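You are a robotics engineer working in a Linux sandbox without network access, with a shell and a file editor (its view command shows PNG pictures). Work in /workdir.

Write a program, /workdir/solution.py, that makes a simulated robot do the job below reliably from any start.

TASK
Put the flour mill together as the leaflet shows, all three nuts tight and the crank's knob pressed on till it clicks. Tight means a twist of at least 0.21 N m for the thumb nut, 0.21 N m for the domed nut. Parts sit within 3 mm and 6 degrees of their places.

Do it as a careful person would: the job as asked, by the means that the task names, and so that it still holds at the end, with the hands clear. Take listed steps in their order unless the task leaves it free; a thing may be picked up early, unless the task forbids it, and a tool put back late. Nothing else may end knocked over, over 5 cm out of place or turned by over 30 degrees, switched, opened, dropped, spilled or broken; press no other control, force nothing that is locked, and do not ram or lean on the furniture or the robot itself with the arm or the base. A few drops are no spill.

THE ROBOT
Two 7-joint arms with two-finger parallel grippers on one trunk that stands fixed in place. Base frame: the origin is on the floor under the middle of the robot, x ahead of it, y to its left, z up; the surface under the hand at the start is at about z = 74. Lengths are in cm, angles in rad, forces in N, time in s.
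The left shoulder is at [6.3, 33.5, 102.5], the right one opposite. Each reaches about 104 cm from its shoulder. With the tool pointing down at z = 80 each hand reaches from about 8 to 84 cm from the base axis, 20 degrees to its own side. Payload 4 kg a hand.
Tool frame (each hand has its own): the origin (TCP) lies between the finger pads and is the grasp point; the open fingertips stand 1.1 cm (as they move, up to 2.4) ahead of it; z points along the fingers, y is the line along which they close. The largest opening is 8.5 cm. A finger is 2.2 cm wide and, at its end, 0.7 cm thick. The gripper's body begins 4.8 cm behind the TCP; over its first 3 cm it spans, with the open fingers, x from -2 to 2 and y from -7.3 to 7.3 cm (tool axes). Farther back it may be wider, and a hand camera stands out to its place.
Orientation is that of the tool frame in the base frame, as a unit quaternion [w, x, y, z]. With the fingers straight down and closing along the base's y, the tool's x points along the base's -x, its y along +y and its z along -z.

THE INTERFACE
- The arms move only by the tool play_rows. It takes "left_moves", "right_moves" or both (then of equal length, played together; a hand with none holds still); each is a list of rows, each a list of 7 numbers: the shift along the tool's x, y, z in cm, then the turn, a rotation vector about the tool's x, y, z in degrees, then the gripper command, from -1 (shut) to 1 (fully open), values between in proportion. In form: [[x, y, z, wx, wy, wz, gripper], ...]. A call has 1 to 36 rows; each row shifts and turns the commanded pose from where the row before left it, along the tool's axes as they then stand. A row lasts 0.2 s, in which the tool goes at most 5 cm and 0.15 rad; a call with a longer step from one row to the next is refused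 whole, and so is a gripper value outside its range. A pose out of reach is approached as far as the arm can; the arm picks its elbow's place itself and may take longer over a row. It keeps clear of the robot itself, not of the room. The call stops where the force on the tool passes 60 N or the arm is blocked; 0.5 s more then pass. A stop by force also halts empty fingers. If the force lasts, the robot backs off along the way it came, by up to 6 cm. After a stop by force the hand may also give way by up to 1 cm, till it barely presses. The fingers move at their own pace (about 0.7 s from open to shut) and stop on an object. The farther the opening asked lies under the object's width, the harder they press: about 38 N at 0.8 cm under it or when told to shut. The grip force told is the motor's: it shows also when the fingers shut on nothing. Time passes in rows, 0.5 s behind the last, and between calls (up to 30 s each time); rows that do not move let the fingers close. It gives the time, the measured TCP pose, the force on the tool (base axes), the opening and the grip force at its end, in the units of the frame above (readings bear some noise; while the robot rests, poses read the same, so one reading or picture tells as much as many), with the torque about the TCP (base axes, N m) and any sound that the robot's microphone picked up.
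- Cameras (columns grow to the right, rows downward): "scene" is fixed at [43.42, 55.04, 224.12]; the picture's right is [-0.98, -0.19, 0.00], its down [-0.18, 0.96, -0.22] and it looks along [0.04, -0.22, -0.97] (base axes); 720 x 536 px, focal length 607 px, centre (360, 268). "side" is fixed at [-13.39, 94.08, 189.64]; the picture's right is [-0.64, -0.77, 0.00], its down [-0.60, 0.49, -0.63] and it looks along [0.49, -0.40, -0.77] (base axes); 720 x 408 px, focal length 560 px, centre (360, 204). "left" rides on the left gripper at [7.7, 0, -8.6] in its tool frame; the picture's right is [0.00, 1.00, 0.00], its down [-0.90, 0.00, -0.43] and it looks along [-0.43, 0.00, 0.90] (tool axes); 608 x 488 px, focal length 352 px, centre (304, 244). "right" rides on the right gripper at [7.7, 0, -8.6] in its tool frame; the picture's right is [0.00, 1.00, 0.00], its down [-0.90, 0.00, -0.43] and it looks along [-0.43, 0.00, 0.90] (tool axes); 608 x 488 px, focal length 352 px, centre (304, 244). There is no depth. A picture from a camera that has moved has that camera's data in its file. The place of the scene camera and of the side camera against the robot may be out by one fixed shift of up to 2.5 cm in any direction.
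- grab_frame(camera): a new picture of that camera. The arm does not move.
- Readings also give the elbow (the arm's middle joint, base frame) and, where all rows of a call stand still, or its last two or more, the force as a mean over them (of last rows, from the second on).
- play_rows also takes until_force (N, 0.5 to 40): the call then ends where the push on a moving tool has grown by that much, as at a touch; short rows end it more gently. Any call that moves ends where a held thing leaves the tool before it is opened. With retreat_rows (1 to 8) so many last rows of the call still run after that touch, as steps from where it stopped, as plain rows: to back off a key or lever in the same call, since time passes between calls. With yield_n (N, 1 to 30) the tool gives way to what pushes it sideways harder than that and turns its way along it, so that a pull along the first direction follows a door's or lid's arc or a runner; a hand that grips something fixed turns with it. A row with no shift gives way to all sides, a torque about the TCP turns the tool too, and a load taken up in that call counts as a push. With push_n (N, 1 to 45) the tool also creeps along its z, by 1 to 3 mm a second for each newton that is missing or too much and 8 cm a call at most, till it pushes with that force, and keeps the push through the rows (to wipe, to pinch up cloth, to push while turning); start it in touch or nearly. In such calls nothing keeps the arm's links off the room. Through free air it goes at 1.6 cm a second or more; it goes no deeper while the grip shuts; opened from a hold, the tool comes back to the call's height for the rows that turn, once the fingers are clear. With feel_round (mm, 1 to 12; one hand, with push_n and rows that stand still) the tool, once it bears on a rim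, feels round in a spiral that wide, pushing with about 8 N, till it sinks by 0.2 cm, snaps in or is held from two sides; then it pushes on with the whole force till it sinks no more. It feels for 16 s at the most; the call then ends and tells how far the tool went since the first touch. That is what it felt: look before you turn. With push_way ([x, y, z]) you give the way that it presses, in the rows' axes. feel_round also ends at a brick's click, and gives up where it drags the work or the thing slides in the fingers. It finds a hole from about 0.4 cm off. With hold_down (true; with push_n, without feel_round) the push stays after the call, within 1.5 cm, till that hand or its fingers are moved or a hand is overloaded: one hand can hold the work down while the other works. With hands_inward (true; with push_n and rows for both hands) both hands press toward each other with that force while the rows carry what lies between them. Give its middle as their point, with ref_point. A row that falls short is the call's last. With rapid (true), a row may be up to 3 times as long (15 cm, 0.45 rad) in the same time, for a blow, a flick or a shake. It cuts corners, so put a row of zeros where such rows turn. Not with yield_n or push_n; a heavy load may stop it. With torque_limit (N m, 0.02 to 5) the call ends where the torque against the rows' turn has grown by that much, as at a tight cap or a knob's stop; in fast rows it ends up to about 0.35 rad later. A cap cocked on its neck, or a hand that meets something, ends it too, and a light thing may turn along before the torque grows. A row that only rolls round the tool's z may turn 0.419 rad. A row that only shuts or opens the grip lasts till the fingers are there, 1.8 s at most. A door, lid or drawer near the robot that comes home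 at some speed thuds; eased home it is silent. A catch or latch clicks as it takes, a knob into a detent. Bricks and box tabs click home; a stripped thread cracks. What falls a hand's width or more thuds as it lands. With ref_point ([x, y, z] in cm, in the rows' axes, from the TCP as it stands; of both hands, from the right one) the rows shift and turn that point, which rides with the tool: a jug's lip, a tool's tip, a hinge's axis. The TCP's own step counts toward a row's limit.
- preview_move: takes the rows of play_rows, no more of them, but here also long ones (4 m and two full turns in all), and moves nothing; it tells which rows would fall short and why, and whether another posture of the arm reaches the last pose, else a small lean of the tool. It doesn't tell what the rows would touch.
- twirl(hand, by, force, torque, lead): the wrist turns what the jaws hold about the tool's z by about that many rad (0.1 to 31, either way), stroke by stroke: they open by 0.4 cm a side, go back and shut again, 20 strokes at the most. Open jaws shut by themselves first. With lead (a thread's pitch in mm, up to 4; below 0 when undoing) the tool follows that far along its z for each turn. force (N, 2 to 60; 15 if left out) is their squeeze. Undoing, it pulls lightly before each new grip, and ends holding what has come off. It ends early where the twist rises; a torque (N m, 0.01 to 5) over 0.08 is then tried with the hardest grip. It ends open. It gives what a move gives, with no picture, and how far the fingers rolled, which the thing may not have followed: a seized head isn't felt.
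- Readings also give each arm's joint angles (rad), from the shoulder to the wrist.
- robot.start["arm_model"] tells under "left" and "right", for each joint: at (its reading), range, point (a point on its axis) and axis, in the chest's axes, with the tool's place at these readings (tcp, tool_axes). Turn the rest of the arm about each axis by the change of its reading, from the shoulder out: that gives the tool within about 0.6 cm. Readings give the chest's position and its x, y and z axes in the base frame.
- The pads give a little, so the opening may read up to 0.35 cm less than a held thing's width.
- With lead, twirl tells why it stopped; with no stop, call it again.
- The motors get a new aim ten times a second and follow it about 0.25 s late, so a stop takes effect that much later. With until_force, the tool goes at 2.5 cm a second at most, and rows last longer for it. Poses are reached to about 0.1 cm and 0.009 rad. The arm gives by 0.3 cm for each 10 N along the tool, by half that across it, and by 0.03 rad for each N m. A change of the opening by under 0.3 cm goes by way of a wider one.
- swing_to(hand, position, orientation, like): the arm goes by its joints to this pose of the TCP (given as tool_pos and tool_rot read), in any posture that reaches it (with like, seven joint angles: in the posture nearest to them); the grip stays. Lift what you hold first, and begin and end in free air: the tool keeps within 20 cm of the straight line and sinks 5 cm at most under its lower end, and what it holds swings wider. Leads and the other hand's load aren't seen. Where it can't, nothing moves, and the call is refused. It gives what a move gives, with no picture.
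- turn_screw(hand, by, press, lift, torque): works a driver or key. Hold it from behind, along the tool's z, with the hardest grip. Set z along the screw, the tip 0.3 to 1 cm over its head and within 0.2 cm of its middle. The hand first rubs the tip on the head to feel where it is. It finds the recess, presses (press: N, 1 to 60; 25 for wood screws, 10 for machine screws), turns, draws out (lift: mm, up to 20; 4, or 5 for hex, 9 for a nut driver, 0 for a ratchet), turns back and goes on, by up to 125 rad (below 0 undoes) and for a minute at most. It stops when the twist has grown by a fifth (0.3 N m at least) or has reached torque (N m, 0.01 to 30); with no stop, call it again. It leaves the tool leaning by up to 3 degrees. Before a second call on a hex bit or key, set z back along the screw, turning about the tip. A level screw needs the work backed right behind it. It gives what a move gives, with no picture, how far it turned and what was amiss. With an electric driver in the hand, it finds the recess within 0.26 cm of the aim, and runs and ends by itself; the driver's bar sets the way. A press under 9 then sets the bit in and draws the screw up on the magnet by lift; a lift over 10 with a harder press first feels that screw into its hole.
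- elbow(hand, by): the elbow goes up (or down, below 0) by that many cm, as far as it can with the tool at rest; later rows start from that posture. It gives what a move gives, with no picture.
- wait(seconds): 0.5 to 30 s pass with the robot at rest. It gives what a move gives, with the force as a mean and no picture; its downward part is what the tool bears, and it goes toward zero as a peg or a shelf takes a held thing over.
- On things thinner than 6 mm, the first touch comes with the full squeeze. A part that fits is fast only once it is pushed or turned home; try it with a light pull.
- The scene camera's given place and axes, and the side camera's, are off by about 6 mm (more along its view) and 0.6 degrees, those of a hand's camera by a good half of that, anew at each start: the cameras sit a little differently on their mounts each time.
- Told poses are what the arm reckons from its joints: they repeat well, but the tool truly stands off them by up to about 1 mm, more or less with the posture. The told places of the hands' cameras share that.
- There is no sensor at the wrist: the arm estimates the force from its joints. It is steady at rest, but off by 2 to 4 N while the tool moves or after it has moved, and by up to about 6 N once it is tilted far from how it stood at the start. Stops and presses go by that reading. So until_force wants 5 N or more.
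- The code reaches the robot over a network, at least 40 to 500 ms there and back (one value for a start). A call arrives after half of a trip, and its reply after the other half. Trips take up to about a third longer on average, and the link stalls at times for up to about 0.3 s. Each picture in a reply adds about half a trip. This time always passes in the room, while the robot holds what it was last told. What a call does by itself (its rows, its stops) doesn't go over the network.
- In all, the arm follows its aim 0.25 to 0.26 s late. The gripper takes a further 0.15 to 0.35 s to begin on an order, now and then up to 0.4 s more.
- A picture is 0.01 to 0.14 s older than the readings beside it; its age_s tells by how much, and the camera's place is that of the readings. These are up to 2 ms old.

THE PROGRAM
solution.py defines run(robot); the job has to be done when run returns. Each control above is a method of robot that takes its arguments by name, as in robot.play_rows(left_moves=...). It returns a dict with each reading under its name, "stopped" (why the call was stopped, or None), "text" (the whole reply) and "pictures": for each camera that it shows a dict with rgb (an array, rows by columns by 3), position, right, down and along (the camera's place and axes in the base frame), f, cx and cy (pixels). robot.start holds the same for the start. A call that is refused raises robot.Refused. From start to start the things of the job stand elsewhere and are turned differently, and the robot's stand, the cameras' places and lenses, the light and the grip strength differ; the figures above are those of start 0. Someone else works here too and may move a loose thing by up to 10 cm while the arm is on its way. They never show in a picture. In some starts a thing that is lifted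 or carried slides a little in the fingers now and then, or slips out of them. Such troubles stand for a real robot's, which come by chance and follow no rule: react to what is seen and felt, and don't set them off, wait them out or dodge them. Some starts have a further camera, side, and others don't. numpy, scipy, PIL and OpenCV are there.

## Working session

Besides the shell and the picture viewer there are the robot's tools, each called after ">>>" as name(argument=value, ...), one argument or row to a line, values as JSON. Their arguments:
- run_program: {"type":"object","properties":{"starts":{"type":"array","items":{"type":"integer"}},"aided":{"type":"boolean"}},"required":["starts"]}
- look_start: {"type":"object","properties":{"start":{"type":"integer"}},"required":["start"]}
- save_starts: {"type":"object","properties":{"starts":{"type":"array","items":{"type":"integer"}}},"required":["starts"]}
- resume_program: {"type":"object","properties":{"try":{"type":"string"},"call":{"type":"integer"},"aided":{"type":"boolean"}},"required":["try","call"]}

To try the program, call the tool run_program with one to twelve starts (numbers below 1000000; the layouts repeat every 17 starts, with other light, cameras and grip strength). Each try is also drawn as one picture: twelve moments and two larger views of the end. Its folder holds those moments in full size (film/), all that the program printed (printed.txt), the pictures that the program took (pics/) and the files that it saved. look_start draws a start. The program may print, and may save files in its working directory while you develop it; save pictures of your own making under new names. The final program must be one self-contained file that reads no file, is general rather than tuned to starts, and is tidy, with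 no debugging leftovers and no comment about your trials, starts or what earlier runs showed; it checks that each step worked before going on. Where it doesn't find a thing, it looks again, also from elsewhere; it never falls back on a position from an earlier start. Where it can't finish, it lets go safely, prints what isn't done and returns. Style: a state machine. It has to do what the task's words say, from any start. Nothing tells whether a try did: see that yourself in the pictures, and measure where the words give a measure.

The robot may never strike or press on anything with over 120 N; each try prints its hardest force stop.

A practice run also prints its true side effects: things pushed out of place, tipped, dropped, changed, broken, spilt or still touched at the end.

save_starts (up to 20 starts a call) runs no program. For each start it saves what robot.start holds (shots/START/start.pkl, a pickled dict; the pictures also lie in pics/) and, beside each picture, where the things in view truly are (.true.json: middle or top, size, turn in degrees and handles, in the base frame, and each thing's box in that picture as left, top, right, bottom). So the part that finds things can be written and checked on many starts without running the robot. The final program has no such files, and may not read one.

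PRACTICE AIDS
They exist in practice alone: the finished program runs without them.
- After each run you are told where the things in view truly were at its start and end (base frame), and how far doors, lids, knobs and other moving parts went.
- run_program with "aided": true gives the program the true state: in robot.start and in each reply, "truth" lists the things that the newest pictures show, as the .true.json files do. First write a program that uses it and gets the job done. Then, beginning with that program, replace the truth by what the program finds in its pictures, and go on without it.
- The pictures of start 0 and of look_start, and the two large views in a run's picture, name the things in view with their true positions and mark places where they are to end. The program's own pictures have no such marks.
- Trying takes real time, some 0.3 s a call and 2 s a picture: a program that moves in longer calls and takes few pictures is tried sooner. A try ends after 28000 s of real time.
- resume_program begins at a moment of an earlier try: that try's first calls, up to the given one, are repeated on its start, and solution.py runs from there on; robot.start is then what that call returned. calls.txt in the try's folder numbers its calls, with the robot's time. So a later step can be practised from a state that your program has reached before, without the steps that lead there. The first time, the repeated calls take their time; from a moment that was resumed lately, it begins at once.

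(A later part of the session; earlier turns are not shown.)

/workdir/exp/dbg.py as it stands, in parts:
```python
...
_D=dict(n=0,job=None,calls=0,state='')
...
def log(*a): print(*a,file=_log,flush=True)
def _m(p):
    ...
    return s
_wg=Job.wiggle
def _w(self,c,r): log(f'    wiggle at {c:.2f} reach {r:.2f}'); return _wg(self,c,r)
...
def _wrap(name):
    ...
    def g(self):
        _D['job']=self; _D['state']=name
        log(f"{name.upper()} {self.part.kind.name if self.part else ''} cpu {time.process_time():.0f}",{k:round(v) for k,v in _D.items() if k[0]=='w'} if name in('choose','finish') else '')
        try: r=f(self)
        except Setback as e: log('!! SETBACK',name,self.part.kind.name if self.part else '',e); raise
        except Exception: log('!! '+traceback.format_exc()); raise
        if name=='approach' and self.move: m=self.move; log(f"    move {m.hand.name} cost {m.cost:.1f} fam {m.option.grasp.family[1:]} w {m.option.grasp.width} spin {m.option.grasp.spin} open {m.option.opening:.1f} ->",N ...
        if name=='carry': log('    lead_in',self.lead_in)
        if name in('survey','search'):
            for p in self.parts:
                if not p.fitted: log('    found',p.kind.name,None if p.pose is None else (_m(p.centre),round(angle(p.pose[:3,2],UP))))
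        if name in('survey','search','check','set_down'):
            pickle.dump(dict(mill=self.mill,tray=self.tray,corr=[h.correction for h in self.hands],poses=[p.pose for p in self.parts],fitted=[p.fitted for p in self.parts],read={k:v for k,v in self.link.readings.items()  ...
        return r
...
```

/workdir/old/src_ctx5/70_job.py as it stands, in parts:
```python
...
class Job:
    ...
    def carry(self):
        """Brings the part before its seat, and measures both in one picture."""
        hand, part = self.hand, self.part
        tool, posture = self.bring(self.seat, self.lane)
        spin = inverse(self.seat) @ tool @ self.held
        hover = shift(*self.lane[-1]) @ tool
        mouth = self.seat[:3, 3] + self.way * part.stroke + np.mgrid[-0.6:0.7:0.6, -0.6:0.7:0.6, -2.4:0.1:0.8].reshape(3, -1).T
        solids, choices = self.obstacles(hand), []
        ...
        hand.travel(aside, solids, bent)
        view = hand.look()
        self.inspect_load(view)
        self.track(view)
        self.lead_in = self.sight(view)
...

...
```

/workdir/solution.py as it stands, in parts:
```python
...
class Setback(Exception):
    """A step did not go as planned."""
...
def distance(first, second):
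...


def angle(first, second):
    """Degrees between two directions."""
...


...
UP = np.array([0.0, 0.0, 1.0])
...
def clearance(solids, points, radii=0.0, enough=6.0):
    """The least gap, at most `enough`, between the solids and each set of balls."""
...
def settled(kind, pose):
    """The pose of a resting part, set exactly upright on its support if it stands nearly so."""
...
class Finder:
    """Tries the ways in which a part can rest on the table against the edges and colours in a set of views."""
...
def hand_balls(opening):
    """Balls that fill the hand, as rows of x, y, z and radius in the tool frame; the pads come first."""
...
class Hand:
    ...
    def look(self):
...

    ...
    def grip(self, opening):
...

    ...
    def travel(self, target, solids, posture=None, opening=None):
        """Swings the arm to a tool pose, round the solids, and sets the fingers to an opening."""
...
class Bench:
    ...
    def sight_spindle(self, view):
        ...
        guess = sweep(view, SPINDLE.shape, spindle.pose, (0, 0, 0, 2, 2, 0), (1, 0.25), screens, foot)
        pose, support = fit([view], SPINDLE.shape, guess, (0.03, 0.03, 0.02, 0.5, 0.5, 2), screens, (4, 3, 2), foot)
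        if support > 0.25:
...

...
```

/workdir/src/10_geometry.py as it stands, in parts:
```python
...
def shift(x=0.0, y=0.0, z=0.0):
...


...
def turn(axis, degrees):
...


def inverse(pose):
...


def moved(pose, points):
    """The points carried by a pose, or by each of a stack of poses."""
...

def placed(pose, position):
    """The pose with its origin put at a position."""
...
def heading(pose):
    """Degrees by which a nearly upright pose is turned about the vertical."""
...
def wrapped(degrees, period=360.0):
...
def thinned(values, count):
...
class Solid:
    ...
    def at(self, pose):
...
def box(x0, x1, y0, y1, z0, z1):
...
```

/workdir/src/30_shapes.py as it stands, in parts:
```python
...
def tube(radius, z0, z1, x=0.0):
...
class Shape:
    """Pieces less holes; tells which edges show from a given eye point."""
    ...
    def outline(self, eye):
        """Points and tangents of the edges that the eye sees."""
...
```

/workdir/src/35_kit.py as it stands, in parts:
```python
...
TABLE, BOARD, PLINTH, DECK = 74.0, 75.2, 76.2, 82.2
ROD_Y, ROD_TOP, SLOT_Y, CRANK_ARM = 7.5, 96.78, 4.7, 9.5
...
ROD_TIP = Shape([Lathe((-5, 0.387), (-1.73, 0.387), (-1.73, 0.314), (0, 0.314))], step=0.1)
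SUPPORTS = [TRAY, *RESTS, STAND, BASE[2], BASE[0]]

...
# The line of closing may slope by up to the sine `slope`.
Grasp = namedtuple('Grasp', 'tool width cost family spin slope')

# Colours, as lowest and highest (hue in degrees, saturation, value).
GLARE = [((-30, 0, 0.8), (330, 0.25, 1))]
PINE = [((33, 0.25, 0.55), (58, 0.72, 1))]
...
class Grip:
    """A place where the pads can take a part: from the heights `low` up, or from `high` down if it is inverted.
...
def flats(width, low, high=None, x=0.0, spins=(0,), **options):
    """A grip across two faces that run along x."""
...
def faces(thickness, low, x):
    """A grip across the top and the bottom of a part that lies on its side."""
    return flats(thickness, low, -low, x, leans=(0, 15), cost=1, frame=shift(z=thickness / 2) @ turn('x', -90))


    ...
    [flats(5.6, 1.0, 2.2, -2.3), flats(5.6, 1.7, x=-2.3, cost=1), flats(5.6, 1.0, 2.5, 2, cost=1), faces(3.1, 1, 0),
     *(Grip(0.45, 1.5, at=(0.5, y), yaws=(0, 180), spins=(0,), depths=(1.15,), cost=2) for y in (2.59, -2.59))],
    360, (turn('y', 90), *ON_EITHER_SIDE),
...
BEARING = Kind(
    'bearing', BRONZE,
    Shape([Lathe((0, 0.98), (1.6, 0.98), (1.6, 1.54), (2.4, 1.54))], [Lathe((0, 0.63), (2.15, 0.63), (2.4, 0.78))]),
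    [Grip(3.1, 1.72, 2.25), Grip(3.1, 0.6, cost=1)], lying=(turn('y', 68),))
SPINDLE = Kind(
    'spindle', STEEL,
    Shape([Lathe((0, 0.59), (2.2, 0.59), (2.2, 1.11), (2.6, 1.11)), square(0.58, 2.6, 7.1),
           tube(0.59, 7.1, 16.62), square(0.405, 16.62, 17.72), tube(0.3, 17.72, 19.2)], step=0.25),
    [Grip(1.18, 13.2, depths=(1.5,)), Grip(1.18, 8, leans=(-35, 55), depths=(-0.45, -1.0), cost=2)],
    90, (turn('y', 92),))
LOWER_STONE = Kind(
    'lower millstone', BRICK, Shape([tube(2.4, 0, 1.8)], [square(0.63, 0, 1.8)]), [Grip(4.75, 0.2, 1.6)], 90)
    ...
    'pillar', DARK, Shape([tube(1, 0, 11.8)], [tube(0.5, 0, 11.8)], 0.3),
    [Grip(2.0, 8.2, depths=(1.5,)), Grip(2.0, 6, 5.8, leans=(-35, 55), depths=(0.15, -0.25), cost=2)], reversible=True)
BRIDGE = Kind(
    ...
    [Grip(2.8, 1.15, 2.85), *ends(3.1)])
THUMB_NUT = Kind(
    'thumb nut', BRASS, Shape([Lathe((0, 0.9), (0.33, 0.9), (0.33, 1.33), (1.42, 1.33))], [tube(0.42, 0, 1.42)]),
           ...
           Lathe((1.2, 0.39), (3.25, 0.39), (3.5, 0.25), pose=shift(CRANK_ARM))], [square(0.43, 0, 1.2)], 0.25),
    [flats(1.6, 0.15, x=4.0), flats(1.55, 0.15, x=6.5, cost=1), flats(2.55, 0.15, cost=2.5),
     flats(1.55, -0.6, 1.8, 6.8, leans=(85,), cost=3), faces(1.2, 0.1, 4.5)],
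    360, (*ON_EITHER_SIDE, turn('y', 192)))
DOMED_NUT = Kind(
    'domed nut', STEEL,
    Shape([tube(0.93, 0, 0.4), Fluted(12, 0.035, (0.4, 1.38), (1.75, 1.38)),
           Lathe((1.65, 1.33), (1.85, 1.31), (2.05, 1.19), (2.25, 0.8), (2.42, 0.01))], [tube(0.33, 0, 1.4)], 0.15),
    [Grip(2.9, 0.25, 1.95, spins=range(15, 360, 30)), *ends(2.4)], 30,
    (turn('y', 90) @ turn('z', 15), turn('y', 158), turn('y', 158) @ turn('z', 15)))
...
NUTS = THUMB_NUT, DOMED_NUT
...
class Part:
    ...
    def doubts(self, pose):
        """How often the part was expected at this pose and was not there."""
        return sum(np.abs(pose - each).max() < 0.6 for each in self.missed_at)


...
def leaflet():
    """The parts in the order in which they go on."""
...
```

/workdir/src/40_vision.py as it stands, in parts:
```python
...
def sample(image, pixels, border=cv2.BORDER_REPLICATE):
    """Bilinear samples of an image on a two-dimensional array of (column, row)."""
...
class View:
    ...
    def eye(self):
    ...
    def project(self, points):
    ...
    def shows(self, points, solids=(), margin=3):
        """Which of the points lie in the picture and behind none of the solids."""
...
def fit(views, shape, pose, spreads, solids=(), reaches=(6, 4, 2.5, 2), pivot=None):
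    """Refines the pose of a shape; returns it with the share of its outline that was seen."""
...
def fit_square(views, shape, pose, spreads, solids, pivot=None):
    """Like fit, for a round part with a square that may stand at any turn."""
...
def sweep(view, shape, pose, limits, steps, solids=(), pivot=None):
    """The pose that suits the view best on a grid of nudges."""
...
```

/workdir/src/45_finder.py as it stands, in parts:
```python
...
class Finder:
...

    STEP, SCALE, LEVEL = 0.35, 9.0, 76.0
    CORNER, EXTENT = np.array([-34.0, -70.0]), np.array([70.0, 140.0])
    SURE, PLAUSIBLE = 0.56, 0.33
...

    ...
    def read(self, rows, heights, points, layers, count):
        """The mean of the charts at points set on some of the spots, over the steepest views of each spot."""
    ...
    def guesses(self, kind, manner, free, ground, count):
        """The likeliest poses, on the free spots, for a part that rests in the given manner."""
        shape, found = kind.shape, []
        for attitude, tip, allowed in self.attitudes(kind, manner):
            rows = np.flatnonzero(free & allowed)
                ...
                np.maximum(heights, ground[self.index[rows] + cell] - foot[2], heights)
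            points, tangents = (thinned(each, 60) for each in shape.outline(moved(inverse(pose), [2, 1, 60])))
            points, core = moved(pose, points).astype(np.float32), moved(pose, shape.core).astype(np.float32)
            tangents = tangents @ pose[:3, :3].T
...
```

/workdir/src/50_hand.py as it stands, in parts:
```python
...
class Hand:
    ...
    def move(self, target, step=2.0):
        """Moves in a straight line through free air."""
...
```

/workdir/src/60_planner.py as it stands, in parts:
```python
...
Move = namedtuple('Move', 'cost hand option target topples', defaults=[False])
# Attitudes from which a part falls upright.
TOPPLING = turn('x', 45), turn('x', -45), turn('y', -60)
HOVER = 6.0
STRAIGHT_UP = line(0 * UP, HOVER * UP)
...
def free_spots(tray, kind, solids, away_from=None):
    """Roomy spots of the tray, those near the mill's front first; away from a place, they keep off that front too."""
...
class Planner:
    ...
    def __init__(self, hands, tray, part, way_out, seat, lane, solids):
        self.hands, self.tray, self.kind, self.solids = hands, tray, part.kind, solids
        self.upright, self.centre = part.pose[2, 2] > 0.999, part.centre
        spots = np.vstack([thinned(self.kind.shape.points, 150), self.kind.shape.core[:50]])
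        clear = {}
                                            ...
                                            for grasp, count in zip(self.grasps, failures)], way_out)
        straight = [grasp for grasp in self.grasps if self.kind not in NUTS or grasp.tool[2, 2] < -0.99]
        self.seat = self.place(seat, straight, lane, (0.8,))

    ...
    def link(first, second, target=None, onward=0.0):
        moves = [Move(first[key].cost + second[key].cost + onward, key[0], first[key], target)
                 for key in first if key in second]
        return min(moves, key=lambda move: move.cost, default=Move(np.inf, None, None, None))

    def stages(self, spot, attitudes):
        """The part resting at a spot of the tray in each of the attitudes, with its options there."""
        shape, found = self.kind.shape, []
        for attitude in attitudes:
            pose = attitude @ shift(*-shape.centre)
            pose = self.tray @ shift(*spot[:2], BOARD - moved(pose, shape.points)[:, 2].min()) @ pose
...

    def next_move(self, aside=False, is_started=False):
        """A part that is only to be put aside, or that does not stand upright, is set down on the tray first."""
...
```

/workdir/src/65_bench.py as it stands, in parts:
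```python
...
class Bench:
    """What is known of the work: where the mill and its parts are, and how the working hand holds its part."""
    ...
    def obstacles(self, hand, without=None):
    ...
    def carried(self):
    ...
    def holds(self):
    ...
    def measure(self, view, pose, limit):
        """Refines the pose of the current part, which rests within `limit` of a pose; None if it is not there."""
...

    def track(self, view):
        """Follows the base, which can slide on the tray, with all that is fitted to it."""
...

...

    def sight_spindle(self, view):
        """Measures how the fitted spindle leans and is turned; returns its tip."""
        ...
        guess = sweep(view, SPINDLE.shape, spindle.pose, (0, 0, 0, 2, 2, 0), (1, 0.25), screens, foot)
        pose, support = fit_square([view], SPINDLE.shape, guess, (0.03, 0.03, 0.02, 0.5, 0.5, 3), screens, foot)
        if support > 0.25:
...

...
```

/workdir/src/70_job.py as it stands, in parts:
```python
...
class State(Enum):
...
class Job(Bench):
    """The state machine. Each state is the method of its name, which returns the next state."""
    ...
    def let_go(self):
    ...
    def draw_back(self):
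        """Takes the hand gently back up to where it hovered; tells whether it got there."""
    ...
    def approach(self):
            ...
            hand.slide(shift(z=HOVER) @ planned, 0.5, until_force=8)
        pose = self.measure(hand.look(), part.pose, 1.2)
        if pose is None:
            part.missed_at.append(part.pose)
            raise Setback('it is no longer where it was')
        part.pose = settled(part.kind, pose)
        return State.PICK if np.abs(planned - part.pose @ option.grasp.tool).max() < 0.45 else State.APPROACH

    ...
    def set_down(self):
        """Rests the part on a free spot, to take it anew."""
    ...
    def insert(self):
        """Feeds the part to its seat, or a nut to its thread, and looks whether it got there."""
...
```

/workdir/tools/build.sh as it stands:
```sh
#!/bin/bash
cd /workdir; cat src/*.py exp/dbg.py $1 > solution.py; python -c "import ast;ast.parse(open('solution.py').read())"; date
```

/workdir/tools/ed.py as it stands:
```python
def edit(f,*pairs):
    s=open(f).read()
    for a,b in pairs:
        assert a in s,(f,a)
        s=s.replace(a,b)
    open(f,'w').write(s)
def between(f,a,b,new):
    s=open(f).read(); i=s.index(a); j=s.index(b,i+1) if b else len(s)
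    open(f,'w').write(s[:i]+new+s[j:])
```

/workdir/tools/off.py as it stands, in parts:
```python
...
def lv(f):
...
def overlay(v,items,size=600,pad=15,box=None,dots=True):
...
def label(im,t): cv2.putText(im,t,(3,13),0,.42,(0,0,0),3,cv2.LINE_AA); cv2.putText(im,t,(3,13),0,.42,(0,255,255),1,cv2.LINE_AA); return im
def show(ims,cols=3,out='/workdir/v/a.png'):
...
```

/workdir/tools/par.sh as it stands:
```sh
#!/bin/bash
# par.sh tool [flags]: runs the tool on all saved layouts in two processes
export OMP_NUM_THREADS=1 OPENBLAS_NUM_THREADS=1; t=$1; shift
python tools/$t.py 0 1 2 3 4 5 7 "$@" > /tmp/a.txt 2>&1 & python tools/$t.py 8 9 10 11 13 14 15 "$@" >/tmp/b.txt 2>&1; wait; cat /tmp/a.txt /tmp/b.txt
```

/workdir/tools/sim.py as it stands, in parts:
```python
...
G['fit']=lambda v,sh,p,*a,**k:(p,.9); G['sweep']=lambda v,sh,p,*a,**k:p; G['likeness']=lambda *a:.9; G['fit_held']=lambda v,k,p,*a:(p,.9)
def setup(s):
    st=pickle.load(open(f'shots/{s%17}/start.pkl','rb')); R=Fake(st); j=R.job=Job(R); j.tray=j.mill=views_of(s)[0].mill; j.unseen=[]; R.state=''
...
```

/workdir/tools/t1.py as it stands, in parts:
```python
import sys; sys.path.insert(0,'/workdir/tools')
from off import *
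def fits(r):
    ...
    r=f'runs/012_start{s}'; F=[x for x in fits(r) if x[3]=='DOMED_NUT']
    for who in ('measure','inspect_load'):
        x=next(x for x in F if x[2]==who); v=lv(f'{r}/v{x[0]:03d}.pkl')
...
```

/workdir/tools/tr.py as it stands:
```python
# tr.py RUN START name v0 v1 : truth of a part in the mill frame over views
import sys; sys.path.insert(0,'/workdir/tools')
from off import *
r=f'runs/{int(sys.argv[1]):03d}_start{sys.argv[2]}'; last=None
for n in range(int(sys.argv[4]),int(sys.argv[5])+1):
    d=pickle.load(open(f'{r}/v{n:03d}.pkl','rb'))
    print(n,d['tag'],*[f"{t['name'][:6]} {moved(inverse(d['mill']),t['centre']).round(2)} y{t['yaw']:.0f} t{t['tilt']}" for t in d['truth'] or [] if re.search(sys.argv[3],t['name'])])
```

```bash
cd /workdir && export OMP_NUM_THREADS=1 OPENBLAS_NUM_THREADS=1 && cat > /tmp/e3.py <<'EOF'
exec(open('tools/ed.py').read())
f='src/60_planner.py'
edit(f,("""# Attitudes from which a part falls upright.
TOPPLING = turn('x', 45), turn('x', -45), turn('y', -60)
""","""# Attitudes from which a long, flat part falls upright; the gentler ones come first.
TOPPLING = [turn('x', 45), turn('x', -45)], [turn('y', -60)]
"""),
("        self.upright, self.centre = part.pose[2, 2] > 0.999, part.centre\n",
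 "        self.attitude, self.centre = placed(part.pose, 0), part.centre\n"),
("""    def stages(self, spot, attitudes):
        \"\"\"The part resting at a spot of the tray in each of the attitudes, with its options there.\"\"\"
        shape, found = self.kind.shape, []
        for attitude in attitudes:
            pose = attitude @ shift(*-shape.centre)""","""    def stages(self, spot, attitudes, yaws=range(0, 360, 45)):
        \"\"\"The part resting at a spot of the tray in each of the attitudes, with its options there.\"\"\"
        shape, found = self.kind.shape, []
        for attitude, yaw in itertools.product(attitudes, yaws):
            pose = turn('z', yaw) @ attitude @ shift(*-shape.centre)"""))
between(f,"    def next_move(",None,'''    def set_downs(self, spot, aside):
        """Yields sets of moves to a spot, the most helpful first: upright, half way there, toppling, as it lies."""
        period = self.kind.period
        yaws = range(0, period or 1, 30 if period == 90 else 45)
        upright = [(pose, place, 5 if aside else self.link(place, self.seat).cost + 5)
                   for pose, place in self.stages(spot, [np.eye(4)], yaws)]
        yield [self.link(self.start, place, pose, onward) for pose, place, onward in upright]
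        if upright:
            yield [self.link(self.start, place, pose, 5 + min(self.link(place, then).cost + onward
                                                              for _, then, onward in upright) / 2)
                   for pose, place in self.stages(spot, self.kind.lying[:1])]
        for attitudes in TOPPLING * (period == 360):
            yield [self.link(self.start, place, pose, 5)._replace(topples=True)
                   for pose, place in self.stages(spot, attitudes)]
        if np.linalg.norm(moved(self.tray, spot) - self.centre) > 6:
            rest = max([np.eye(4), *self.kind.lying, turn('x', 180)], key=lambda each: each[2] @ self.attitude[2])
            yield [self.link(self.start, place, pose, 30) for pose, place in self.stages(spot, [rest])]

    def next_move(self, aside=False, is_started=False):
        """A part that is only to be put aside, or that does not stand upright, is set down on the tray first."""
        is_ready = self.attitude[2, 2] > 0.999 or is_started or self.kind is SPINDLE
        best = self.link(self.start, {} if aside else self.seat, onward=0 if is_ready else 25)
        for spot in free_spots(self.tray, self.kind, self.solids, self.centre if aside else None):
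            if best.cost < (11 if best.target is None else 21) or not self.start:
                break
            moves = next((moves for moves in self.set_downs(spot, aside) if any(move.hand for move in moves)), [])
            best = min([best, *moves], key=lambda move: move.cost)
        return best
''')
edit(f,("                 for key in first if key in second]","                 for key in first if key in second and np.isfinite(onward)]"))
f='src/35_kit.py'
edit(f,("flats(1.55, -0.6, 1.8, 6.8, leans=(85,), cost=3), faces(1.2, 0.1, 4.5)]","flats(2.2, -0.6, 1.8, CRANK_ARM, leans=(85,), cost=3), faces(1.2, 0.1, 4.5)]"),
("leans=(0, 15), cost=1, frame","leans=(0, 15, 35), cost=1, frame"),
("     *(Grip(0.45, 1.5, at","     flats(5.6, 0.5, x=-2.3, leans=(90,), cost=2),\n     *(Grip(0.45, 1.5, at"),
("depths=(-0.45, -1.0), cost=2)],\n    90,","depths=(-0.45, -1.0), cost=2),\n     Grip(1.18, 7.5, leans=(90,), depths=(0.5,), cost=2)],\n    90,"),
("depths=(0.15, -0.25), cost=2)], reversible=True)","depths=(0.15, -0.25), cost=2),\n     Grip(2.0, 5.5, 6.3, leans=(90,), depths=(0.75,), cost=3)], reversible=True)"))
f='src/45_finder.py'
edit(f,("        shape, found = kind.shape, []\n        for attitude, tip","        shape, found, outlines = kind.shape, [], {}\n        for attitude, tip"),
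("            points, tangents = (thinned(each, 60) for each in shape.outline(moved(inverse(pose), [2, 1, 60])))\n",
"""            vertical = tuple(pose[2, :3].round(2))
            if vertical not in outlines:
                outlines[vertical] = [thinned(each, 60) for each in shape.outline(moved(inverse(pose), [2, 1, 60]))]
            points, tangents = outlines[vertical]
"""),
("np.array([-34.0, -70.0]), np.array([70.0, 140.0])","np.array([-34.0, -70.0]), np.array([70.0, 140.0])"))
EOF
python /tmp/e3.py; (python tools/t4.py;  python tools/sim2.py 9) > /tmp/a.txt 2>&1 & python tools/sim2.py 13 > /tmp/b.txt 2>&1; wait; head -1 /tmp/a.txt; cat /tmp/a.txt /tmp/b.txt | grep -E '!!|crank|spindle|drawer [xy] (90|180)|thumb|bearing|Error|line'
```

```text
66s 0.44 [-6.  18.1 80.9] t55 | 0.38 [-6.2 18.2 80.7] t120 | 0.33 [-7.3 18.2 77. ] t0 | 0.32 [-7.6 18.1 77. ] t179 | 0.25 [-7.  19.5 78. ] t91 | 0.23 [-5.9 18.9 77. ] t1 |
crank x 90 (6,24) 0s  !!approach: no grasp suits it
crank x -90 (6,-17) 9s  l15/w1.2>45T l25/w1.6>seat
crank y 192 (12,11) 0s  !!approach: no grasp suits it
drawer x 90 (14,-26) 16s  r35/w3.1>90 thum*l15/w2.75>0 l0/w5.6>0 l0/w5.6>seat
drawer x 180 (2,-18) 9s  r70/w5.6>60T l15/w5.6>seat
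drawer y 90 (-11,12) 10s  l55/w5.6>0 thum*l15/w2.75>0 l15/w5.6>seat
thumb nu y 180 (10,-5) 1s  !!approach: no grasp suits it
bearing y 180 (14,9) 46s  l15/w3.1>180 thum*l15/w2.75>0 l55/w3.1>68 l55/w3.1>0 l0/w3.1>seat
spindle y 92 (-5,-24) 9s  dome*l55/w2.9>0 thum*l15/w2.75>0 r55/w1.18>seat
crank x 90 (-15,27) 7s  l0/w1.2>45T l0/w1.6>seat
crank x -90 (-18,24) 7s  l0/w1.2>45T l0/w1.6>seat
crank y 192 (-9,18) 0s  !!approach: no grasp suits it
drawer x 90 (-4,18) 6s  l0/w3.1>45T l0/w5.6>seat
drawer x 180 (-2,-27) 36s  l15/w5.6>180 l15/w5.6>90 l35/w0.45>0 l0/w5.6>seat
drawer y 90 (7,13) 0s  !!approach: no grasp suits it
thumb nu y 180 (3,-13) 39s  l25/w2.75>180 l55/w2.75>90 l55/w2.75>0 l0/w2.75>seat
bearing y 180 (-14,-8) 12s  r70/w3.1>68 l55/w3.1>0 l0/w3.1>seat
spindle y 92 (-0,-17) 7s  l90/w1.18>0 l15/w1.18>seat
```

```bash
cd /workdir && export OMP_NUM_THREADS=1 OPENBLAS_NUM_THREADS=1 && cat > /tmp/e4.py <<'EOF'
exec(open('tools/ed.py').read())
f='src/60_planner.py'
between(f,"    def set_downs(",None,'''    def set_down(self, spot, aside):
        """The best move to a spot: to stand upright, or else half way there, to topple, or just as the part lies."""
        period, lying, all_round = self.kind.period, self.kind.lying, range(0, 360, 45)
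        unturned = max([np.eye(4), *lying, turn('x', 180)], key=lambda each: each[2] @ self.attitude[2])
        tiers = [([np.eye(4)], range(0, period or 1, 30 if period == 90 else 45), False), (lying[:1], all_round, False),
                 *((attitudes, all_round, True) for attitudes in TOPPLING if period == 360),
                 ([unturned], all_round, False)]
        later = []
        for attitudes, yaws, topples in tiers:
            moves, reached = [], []
            for pose, place in self.stages(spot, attitudes, yaws):
                if pose[2, 2] > 0.999:
                    onward = 0 if aside else self.link(place, self.seat).cost
                else:
                    onward = 12 if topples else min((self.link(place, then).cost + rest for then, rest in later),
                                                    default=np.inf) * 0.6
                moves.append(self.link(self.start, place, pose, onward + 5)._replace(topples=topples))
                reached.append((place, onward + 5))
            if any(move.hand for move in moves):
                return min(moves, key=lambda move: move.cost)
            later += reached
        return NO_MOVE

    def next_move(self, aside=False, is_started=False):
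        """A part that is only to be put aside, or that does not stand upright, is set down on the tray first."""
        is_ready = self.attitude[2, 2] > 0.999 or is_started or self.kind is SPINDLE
        best = self.link(self.start, {} if aside else self.seat, onward=0 if is_ready else 25)
        for spot in free_spots(self.tray, self.kind, self.solids, self.centre if aside else None):
            if best.cost < (11 if best.target is None else 23) or not self.start:
                break
            best = min(best, self.set_down(spot, aside), key=lambda move: move.cost)
        return best
''')
edit(f,("default=Move(np.inf, None, None, None))","default=NO_MOVE)"),("# Attitudes from which","NO_MOVE = Move(np.inf, None, None, None)\n# Attitudes from which"))
edit('src/35_kit.py',("flats(1.6, 0.15, x=4.0)","flats(1.6, 0.15, 1.15, 4.0)"))
EOF
python /tmp/e4.py; python tools/sim2.py 9 > /tmp/a.txt 2>&1 & python tools/sim2.py 13 > /tmp/b.txt 2>&1; wait; cat /tmp/a.txt /tmp/b.txt | grep -E '!!|crank y|drawer x (90|180)|thumb|bearing|Error|line'; tools/par.sh sim
```

```text
crank x 90 (6,24) 0s  !!approach: no grasp suits it
crank y 192 (12,11) 0s  !!approach: no grasp suits it
drawer x 90 (14,-26) 16s  r35/w3.1>90 thum*l15/w2.75>0 l0/w5.6>0 l0/w5.6>seat
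drawer x 180 (2,-18) 20s  r70/w5.6>60T l15/w5.6>seat
thumb nu y 180 (10,-5) 1s  !!approach: no grasp suits it
bearing y 180 (14,9) 30s  l15/w3.1>180 thum*l15/w2.75>0 l55/w3.1>68 l55/w3.1>0 l0/w3.1>seat
crank y 192 (-9,18) 24s  l0/w1.6>168 l70/w1.6>60T l0/w1.6>seat
drawer x 90 (-4,18) 17s  l35/w3.1>90 l55/w5.6>0 l0/w5.6>seat
drawer x 180 (-2,-27) 19s  l15/w5.6>180 l25/w5.6>90 l55/w5.6>0 l0/w5.6>seat
drawer y 90 (7,13) 0s  !!approach: no grasp suits it
thumb nu y 180 (3,-13) 14s  l25/w2.75>180 l55/w2.75>90 l55/w2.75>0 l0/w2.75>seat
bearing y 180 (-14,-8) 11s  r70/w3.1>68 l55/w3.1>0 l0/w3.1>seat
The mill is put together.
0 45s calls 465 looks 106  hit-0.1:beari:insert hit-0.1:beari:release
1 35s calls 339 looks 78  dra:l0 dra:l0 bea:l15 spi:l0 low:l25 low:r55 fee:l55 upp:l-35 sto:l-35 hop:l35 pil:l0 pil:l0 bri:l0 bus:l0 thu:l0 thu:l0 !!approach crank: no grasp suits it
The mill is put together.
2 55s calls 460 looks 103  hit-0.1:beari:insert hit-0.1:beari:release
The mill is put together.
3 45s calls 419 looks 100 
The mill is put together.
4 41s calls 446 looks 100 
The mill is put together.
5 38s calls 411 looks 100 
The mill is put together.
7 52s calls 477 looks 106  hit-0.1:beari:insert hit-0.1:beari:release
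The mill is put together.
8 41s calls 457 looks 103  hit-0.1:beari:insert hit-0.1:beari:release
The mill is put together.
9 55s calls 494 looks 106  hit-0.1:beari:insert hit-0.1:beari:release
The mill is put together.
10 67s calls 518 looks 109  hit-0.1:beari:insert hit-0.1:beari:release
The mill is put together.
11 38s calls 436 looks 103  hit-0.1:beari:insert hit-0.1:beari:release
The mill is put together.
13 35s calls 433 looks 100 
The mill is put together.
14 47s calls 419 looks 97  hit-0.1:beari:insert hit-0.1:beari:release
The mill is put together.
15 46s calls 482 looks 109 
```

```bash
cd /workdir && export OMP_NUM_THREADS=1 OPENBLAS_NUM_THREADS=1 && cat > /tmp/e5.py <<'EOF'
exec(open('tools/ed.py').read())
edit('src/35_kit.py',("cost=3), faces(1.2, 0.1, 4.5)],","""cost=3), faces(1.2, 0.1, 4.5),
     Grip(0.75, 1.45, at=(CRANK_ARM, 0), yaws=(90, 270), spins=(0,), depths=(1.15,), cost=FETCH_ONLY)],"""),
("family spin slope')\n","family spin slope')\n# A grasp of this cost is too weak to fit a part with.\nFETCH_ONLY = 7.0\n"))
edit('src/60_planner.py',("""        straight = [grasp for grasp in self.grasps if self.kind not in NUTS or grasp.tool[2, 2] < -0.99]
        self.seat = self.place(seat, straight, lane, (0.8,))""","""        firm = [grasp for grasp in self.grasps
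                if grasp.cost < FETCH_ONLY and (self.kind not in NUTS or grasp.tool[2, 2] < -0.99)]
        self.seat = self.place(seat, firm, lane, (0.8,))"""))
EOF
python /tmp/e5.py; cat > tools/t3.py <<'EOF'
import sys; sys.path.insert(0,'/workdir/tools')
from off import *
from t1 import fits
BOSS=Shape([tube(0.93,0,0.1)],[tube(0.37,0,0.1)],0.1)
for r in sorted(glob.glob('runs/012_*')):
  F=fits(r); o=r[5:]
  for name in ('DOMED_NUT','THUMB_NUT'):
    sh=globals()[name].shape; o+=' '+name[0]
    for n,x in {x[0]:x for x in F if x[3]==name and x[2]=='measure' and x[1]=='approach' and x[5][2,2]>.9}.items():
      v=lv(f'{r}/v{n:03d}.pkl'); p=x[5]@shift(*sh.centre)@turn('x',180)@shift(*-sh.centre)
      o+=' %.2f'%fit([v],BOSS,sweep(v,BOSS,p,(.7,.7,0,0,0,0),(.1,1)),(.2,.2,.2,8,8,1),(),(4,3,2))[1]
  # spindle yaw
  o+=' | yaw err'
  for n,x in {x[0]:x for x in F if x[2]=='sight_spindle'}.items():
      v=lv(f'{r}/v{n:03d}.pkl'); t=[t for t in v.d['truth'] or [] if 'spindle' in t['name']]
      held=[y[3] for y in F if y[0]==n and y[2]=='inspect_load']
      if not t or held[0] not in('LOWER_STONE','WORM','CRANK'): continue
      k=globals()[held[0]]; L=leaflet(); i=[p.kind for p in L].index(k)
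      sol=[s.at(v.tool@v.d['held']) for s in k.shape.solids]+[s.at(v.d['mill']@p.seat) for p in L[2:i] if p.kind is not SPINDLE for s in p.kind.shape.solids]+[box(-6.3,6.3,-9.7,9.7,BOARD,DECK-.1).at(v.d['mill'])]
      foot=placed(v.d['mill'],x[5][:3,3])
      e=[wrapped(heading(fit_square([v],SPINDLE.shape,x[4]@turn('z',a),(.03,.03,.02,.5,.5,3),sol,foot)[0])-t[0]['yaw'],90) for a in (0,25)]
      o+=f" {held[0][0]}{wrapped(heading(x[5])-t[0]['yaw'],90):.0f}/{e[0]:.0f}/{e[1]:.0f}"
  print(o,flush=True)
EOF
python tools/t3.py & python tools/sim.py 1 -v > /tmp/a.txt; wait; cat /tmp/a.txt
```

```text
012_start1 D T 0.15 0.18 | yaw err L-0/-0/6 W2/2/9
012_start17 D T | yaw err
012_start19 D 0.35 T 0.17 0.21 0.16 | yaw err L-1/-1/6 W0/0/7 C-0/36/-11
012_start24 D 0.39 T 0.21 0.37 0.20 | yaw err L1/1/-9 W1/1/8 C1/1/-10
012_start25 D 0.33 T 0.23 0.22 | yaw err L0/0/7 W0/0/6 C-1/-1/-12
012_start26 D 0.37 T 0.30 0.19 0.17 0.17 | yaw err L-4/-4/3 W0/0/7 C-0/-0/-11
012_start27 D 0.50 0.61 0.65 0.65 T 0.14 0.22 | yaw err L-1/-1/3 W-0/-0/6 C1/1/-10
012_start29 D 0.40 0.42 T 0.16 0.17 0.16 | yaw err L1/1/8 W-0/-0/7 C5/-13/-5
012_start3 D T 0.18 0.18 | yaw err L0/0/26 W-1/-1/6
012_start30 D T 0.26 0.32 | yaw err L1/0/26 W-0/-0/6
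012_start32 D T | yaw err
012_start33 D 0.38 T 0.27 0.29 0.18 | yaw err L0/0/-11 W-1/-1/-11 C-1/-18/-12
The mill is put together.
1 43s calls 417 looks 97  dra:l0 dra:l0 bea:l15 spi:l0 low:l25 low:r55 fee:l55 upp:l-35 sto:l-35 hop:l35 pil:l0 pil:l0 bri:l0 bus:l0 thu:l0 thu:l0 cra:l0 cra:l0 dom:l0 kno:l0
```

```bash
cd /workdir && export OMP_NUM_THREADS=1 OPENBLAS_NUM_THREADS=1 && cat > tools/t3.py <<'EOF'
import sys; sys.path.insert(0,'/workdir/tools')
from off import *
from t1 import fits
ims=[]
for r in sorted(glob.glob('runs/012_*')):
  F=fits(r); o=r[10:]
  for n,x in {x[0]:x for x in F if x[2]=='measure' and x[3] in('SPINDLE','LOWER_STONE','WORM') and (x[1]=='check')==(x[3]=='SPINDLE')}.items():
      v=lv(f'{r}/v{n:03d}.pkl'); k=globals()[x[3]]; t=[t for t in v.d['truth'] or [] if k.name in t['name']]
      if not t: continue
      sol=[s.at(v.d['mill']@shift(z=80.6)) for s in BEARING.shape.solids]+[box(-6.3,6.3,-9.7,9.7,BOARD,DECK-.1).at(v.d['mill'])]
      e=wrapped(heading(x[5])-t[0]['yaw'],90); p=x[5]@turn('z',-e)
      S=[fit([v],k.shape,p@turn('z',a),(.2,.2,.01,.5,.5,5),sol,(4,3,2))[1] for a in (0,10,-10,20,-20,35,-35)]
      o+=f" {x[3][0]}{e:.0f}:{S[0]*100:.0f}"+(str(np.round((np.array(S[1:])-S[0])*100).astype(int)).replace('  ',' ') if k is SPINDLE else f'[{(max(S[3:])-S[0])*100:.0f}]')
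      if k is SPINDLE: ims.append(label(overlay(v,[(k.shape,p,sol)],250,dots=False),r[10:]))
  print(o,flush=True)
show(ims,5)
EOF
python tools/t3.py
```

```text
tart1 S-1:66[ -5  0 -13 -15 -16 -15] L3:86[-17] L0:86[-15] W-0:67[-21]
tart17
tart19 S-1:71[ -2 -1 -13 -17 -20 -20] L-0:85[-13] L0:86[-15] W-0:63[-20]
tart24 S3:67[ -2  2 -8 -11 -16 -19] L1:69[-12] L1:88[-17] W1:62[-16]
tart25 S-0:64[ -2 -2 -14 -15 -18 -18] L-1:70[-11] L0:90[-16] W1:49[-12]
tart26 S-3:60[ -7 -1 -11 -10 -10 -16] L-1:88[-13] W2:59[-23]
tart27 S-0:70[ -1 -1 -13 -15 -18 -20] L-0:83[-8] W1:62[-13]
tart29 S2:68[ -1 -2 -13 -14 -18 -20] L-0:92[-18] W-0:76[-26]
tart3 W0:68[-24] S1:67[ -1  0 -10 -16 -19 -18] L-0:85[-15] W1:59[-17]
tart30 S-0:61[ 0 -3 -2 -2 -21 -20] L1:81[-13] W-0:62[-13]
tart32
tart33 S-3:55[ 1  0 -3 -2 -12 -6] L-0:88[-14] W-0:57[-11]
```

View /workdir/v/a.png

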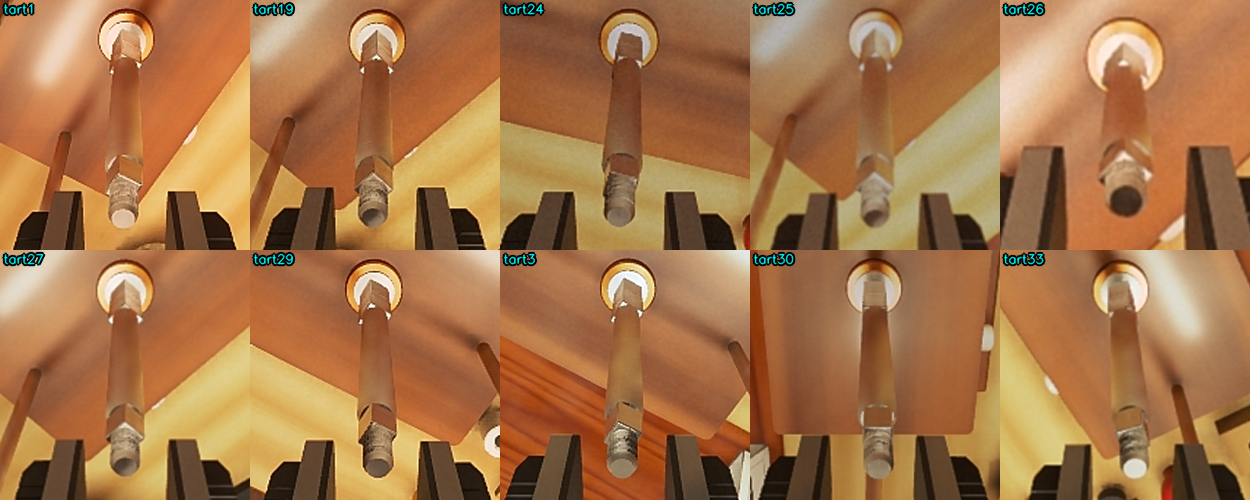

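```bash
cd /workdir && export OMP_NUM_THREADS=1 OPENBLAS_NUM_THREADS=1 && cat > tools/t3.py <<'EOF'
import sys; sys.path.insert(0,'/workdir/tools')
from off import *
from t1 import fits
B={(r,b,h):Shape([tube(r,0,h)],[tube(b,0,h)],0.1) for r in (.85,.9,.95) for b in (.37,.42) for h in (.1,)}
R={k:([],[],[]) for k in B}; G=[]
for r in sorted(glob.glob('runs/01[12]_*')):
  F=fits(r)
  for n,x in {x[0]:x for x in F if x[3] in('DOMED_NUT','LOWER_STONE','THUMB_NUT','UPPER_STONE') and x[2]=='measure' and x[1]!='check' and x[5][2,2]>.8}.items():
      v=lv(f'{r}/v{n:03d}.pkl'); sh=globals()[x[3]].shape
      if 'STONE' in x[3]:
          ring=moved(x[5],np.array([moved(turn('z',a),[q,0,sh.high[2]]) for a in range(0,360,2) for q in (1.8,2.0)])); ring=ring[v.shows(ring)]
          G.append((x[3][0],np.linalg.norm(sample(v.grain,v.project(ring)[None])[0],axis=1).mean())); continue
      p=x[5]@shift(*sh.centre)@turn('x',180)@shift(*-sh.centre)
      for k,BOSS in B.items(): R[k][2 if 'THUMB' in x[3] else int('27' in r)].append(fit([v],BOSS,sweep(v,BOSS,p,(.7,.7,0,0,0,0),(.1,1)),(.2,.2,.2,8,8,1),(),(4,3,2))[1])
for k,(a,b,c) in R.items(): print(k,'false',np.sort(a)[-3:].round(2),'true',np.round(b,2),'thumb false',np.sort(c)[-3:].round(2))
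for c in 'LU': print(c,np.sort([g for k,g in G if k==c]).round(2))
EOF
python tools/t3.py
```

```text
(0.85, 0.37, 0.1) false [0.39 0.42 0.43] true [0.53 0.56 0.5  0.54] thumb false [0.36 0.38 0.38]
(0.85, 0.42, 0.1) false [0.38 0.39 0.4 ] true [0.5  0.48 0.47 0.48] thumb false [0.41 0.46 0.46]
(0.9, 0.37, 0.1) false [0.41 0.43 0.44] true [0.53 0.59 0.6  0.65] thumb false [0.34 0.37 0.37]
(0.9, 0.42, 0.1) false [0.39 0.4  0.44] true [0.57 0.57 0.6  0.63] thumb false [0.42 0.42 0.46]
(0.95, 0.37, 0.1) false [0.38 0.41 0.41] true [0.57 0.62 0.64 0.66] thumb false [0.31 0.33 0.38]
(0.95, 0.42, 0.1) false [0.39 0.42 0.44] true [0.53 0.59 0.62 0.64] thumb false [0.35 0.39 0.44]
L [0.37 0.37 0.38 0.39 0.4  0.41 0.44 0.45 0.47 0.48 0.48 0.48 0.48 0.49 0.5  0.5 ]
U [0.05 0.05 0.06 0.06 0.07 0.07 0.09 0.09 0.1  0.1  0.11 0.12 0.13 0.14 0.14 0.17 0.19 0.2  0.21]
```

```bash
cd /workdir && export OMP_NUM_THREADS=1 OPENBLAS_NUM_THREADS=1 && cat > /tmp/e6.py <<'EOF'
exec(open('tools/ed.py').read())
edit('src/65_bench.py',("fit_square([view], SPINDLE.shape, guess, (0.03, 0.03, 0.02, 0.5, 0.5, 3), screens, foot)",
"fit([view], SPINDLE.shape, guess, (0.03, 0.03, 0.02, 0.5, 0.5, 2), screens, (4, 3, 2), foot)"),
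("    def track(self, view):",'''    def is_other_way_up(self, view, pose):
        """Whether the thread of a nut, or the grooves of the lower millstone, belie the pose of the current part."""
        kind, is_inverted = self.part.kind, pose[2, 2] < 0
        face = pose if is_inverted else pose @ shift(z=kind.shape.high[2]) @ turn('x', 180)
        if abs(pose[2, 2]) < 0.8 or angle(face[:3, 3] - view.eye, face[:3, 2]) > 52:
            return False
        if kind in NUTS:
            guess = sweep(view, NUT_FOOT, face, (0.7, 0.7, 0, 0, 0, 0), (0.1, 1))
            return is_inverted != (fit([view], NUT_FOOT, guess, (0.2, 0.2, 0.2, 8, 8, 1), (), (4, 3, 2))[1] > 0.49)
        if kind is LOWER_STONE:
            ring = np.array([moved(face @ turn('z', yaw), [[1.7, 0, 0], [1.9, 0, 0]]) for yaw in range(0, 360, 2)])
            return is_inverted != (np.linalg.norm(sample(view.grain, view.project(ring)), axis=2).mean() < 0.22)
        return False

    def track(self, view):'''))
edit('src/35_kit.py',("SUPPORTS = [","NUT_FOOT = Shape([tube(0.95, 0, 0.1)], [tube(0.37, 0, 0.1)], 0.1)\nSUPPORTS = ["),
("        return sum(np.abs(pose - each).max() < 0.6 for each in self.missed_at)",
"""        centre = shift(*self.kind.shape.centre)
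        return sum(distance(pose @ centre, each @ centre) < 0.8 and angle(pose[:3, 2], each[:3, 2]) < 45
                   for each in self.missed_at)"""))
edit('src/70_job.py',("""        part.pose = settled(part.kind, pose)
""","""        if not part.doubts(pose) and self.is_other_way_up(view, pose):
            part.missed_at += [pose, pose]
            raise Setback('it lies the other way up')
        part.pose = settled(part.kind, pose)
"""),("        pose = self.measure(hand.look(), part.pose, 1.2)\n","        view = hand.look()\n        pose = self.measure(view, part.pose, 1.2)\n"))
edit('exp/dbg.py',("_wg=Job.wiggle","""_sg=Finder.sightings
def _s2(self,parts,taken):
    R=_sg(self,parts,taken); k=parts[0].kind
    if _D['state']!='survey' and _D['job'].part in parts or k is DOMED_NUT: log('    seen',k.name,*[f'{sc:.2f} {_m(moved(q,k.shape.centre)).round(1)} t{angle(q[:3,2],UP):.0f} |' for sc,q in sorted(R,key=lambda x:-x[0])[:3]])
    return R
Finder.sightings=_s2
_wg=Job.wiggle"""),
("            for p in self.parts:\n                if not p.fitted: log(","            for p in self.parts:\n                if not p.fitted and (name=='survey' or p is self.part or p.pose is None): log("))
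EOF
python /tmp/e6.py; cat > exp/drop.py <<'EOF'

# ======== practice harness: let each part fall once, then see whether it is found and righted
import traceback
_R=dict(rng=None,todo=None,cur=None,dropped=False,lost=0)
def _choose(self):
    if _R['todo'] is None:
        _R['rng']=np.random.default_rng(int(abs(self.link.robot.start['left_tool_pos'][0])*1000+abs(self.mill[1,3])*1000))
        _R['todo']=list(_R['rng'].permutation([0,1,2,3,4,5,6,7,8,9,11,12,13,14,15,15,16,17]))
    if _R['cur'] is None or self.setbacks>5:
        if _R['cur'] is not None: log('RESULT GAVEUP',_R['cur'].kind.name)
        if not _R['todo'] or self.link.readings['time_s']>2100: _R['end']=True; return State.FINISH
        _R.update(cur=self.parts[_R['todo'].pop()],dropped=False,lost=0); self.setbacks=self.effort=0; log('CASE',_R['cur'].kind.name)
    self.part=_R['cur']
    return State.SEARCH if self.part.pose is None else State.APPROACH
Job.choose=_choose
Bench.loose=property(lambda self:([_R['cur']] if _R['cur'] else [])+[p for p in self.parts if p is not _R['cur']])
_pick=Job.pick
def _pk(self):
    if _R['dropped'] and self.part is _R['cur'] and self.move.target is None:
        log('RESULT READY',self.part.kind.name,'setbacks',self.setbacks,_m(self.part.centre),round(angle(self.part.pose[:3,2],UP)),'v',_D['n']); _R['cur']=None; self.draw_back()
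        return State.CHOOSE
    return _pick(self)
Job.pick=_pk
def _carry(self):
    rng,hand=_R['rng'],self.hand; _D['state']='carry'
    for _ in range(12):
        here=moved(inverse(self.mill),hand.pose[:3,3]); u=rng.uniform(0,.7)
        p=moved(self.mill,[here[0]*(1-u),here[1]*(1-u),here[2]+rng.uniform(1,14)])
        T=placed(turn('z',rng.uniform(-40,40))@hand.pose@turn(rng.choice(['x','y']),rng.choice([0,0,-45,45,70])),p)
        b=np.vstack([hand_balls(hand.width),hand.load])
        if clearance(self.obstacles(hand),moved(T,b[:,:3]),b[:,3])<2: continue
        try: hand.travel(T,self.obstacles(hand)); break
        except Setback:
            if not self.holds(): break
    _R['dropped']=True; log('DROP',self.part.kind.name,_m(self.carried[:3,3]),round(angle(self.carried[:3,2],UP))); hand.grip(min(hand.width+2,8.5))
    raise Setback('let fall on purpose')
Job.carry=_carry
_search=Job.search
def _se(self):
    try: return _search(self)
    except Setback:
        self.setbacks+=9; raise
Job.search=_se
_finish=Job.finish
def _fi(self):
    if _R.get('end') or _R['cur'] is None: return _finish(self)
    self.setbacks=6; self.effort=0
    if self.held is not None: self.let_go()
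    return State.CHOOSE
Job.finish=_fi
print=lambda *a,**k: __import__('builtins').print(*a,**k) if 'file' in k else None
EOF
tools/build.sh exp/drop.py && python -c "
import os; os.chdir('/tmp'); exec(open('/workdir/solution.py').read())" && python tools/sim.py 10 && awk 'length>120{print FILENAME": "FNR}' src/*.py
```

```text
10 49s calls 322 looks 72  dra:l0 dra:l0 bea:l0 spi:l0 low:l15 low:r55 fee:l70 upp:l-35 sto:l15 sto:r55 hop:l35 pil:l0 pil:l0 bri:l0 bus:l0 !!approach thumb nut: it lies the other way up hit-0.1:beari:insert hit-0.1:beari:release
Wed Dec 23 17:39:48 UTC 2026
```

```bash
cd /workdir && export OMP_NUM_THREADS=1 OPENBLAS_NUM_THREADS=1 && grep -q is_other_way_up tools/sim.py || sed -i "s/^def setup(s):/Bench.is_other_way_up=lambda *a:False\ndef setup(s):/" tools/sim.py; cd /workdir && OMP_NUM_THREADS=1 OPENBLAS_NUM_THREADS=1 python tools/sim.py 10 && tools/build.sh exp/drop.py && tail -3 solution.py
```

```text
The mill is put together.
10 70s calls 518 looks 109  hit-0.1:beari:insert hit-0.1:beari:release
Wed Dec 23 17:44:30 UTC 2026
    return State.CHOOSE
Job.finish=_fi
print=lambda *a,**k: __import__('builtins').print(*a,**k) if 'file' in k else None
```

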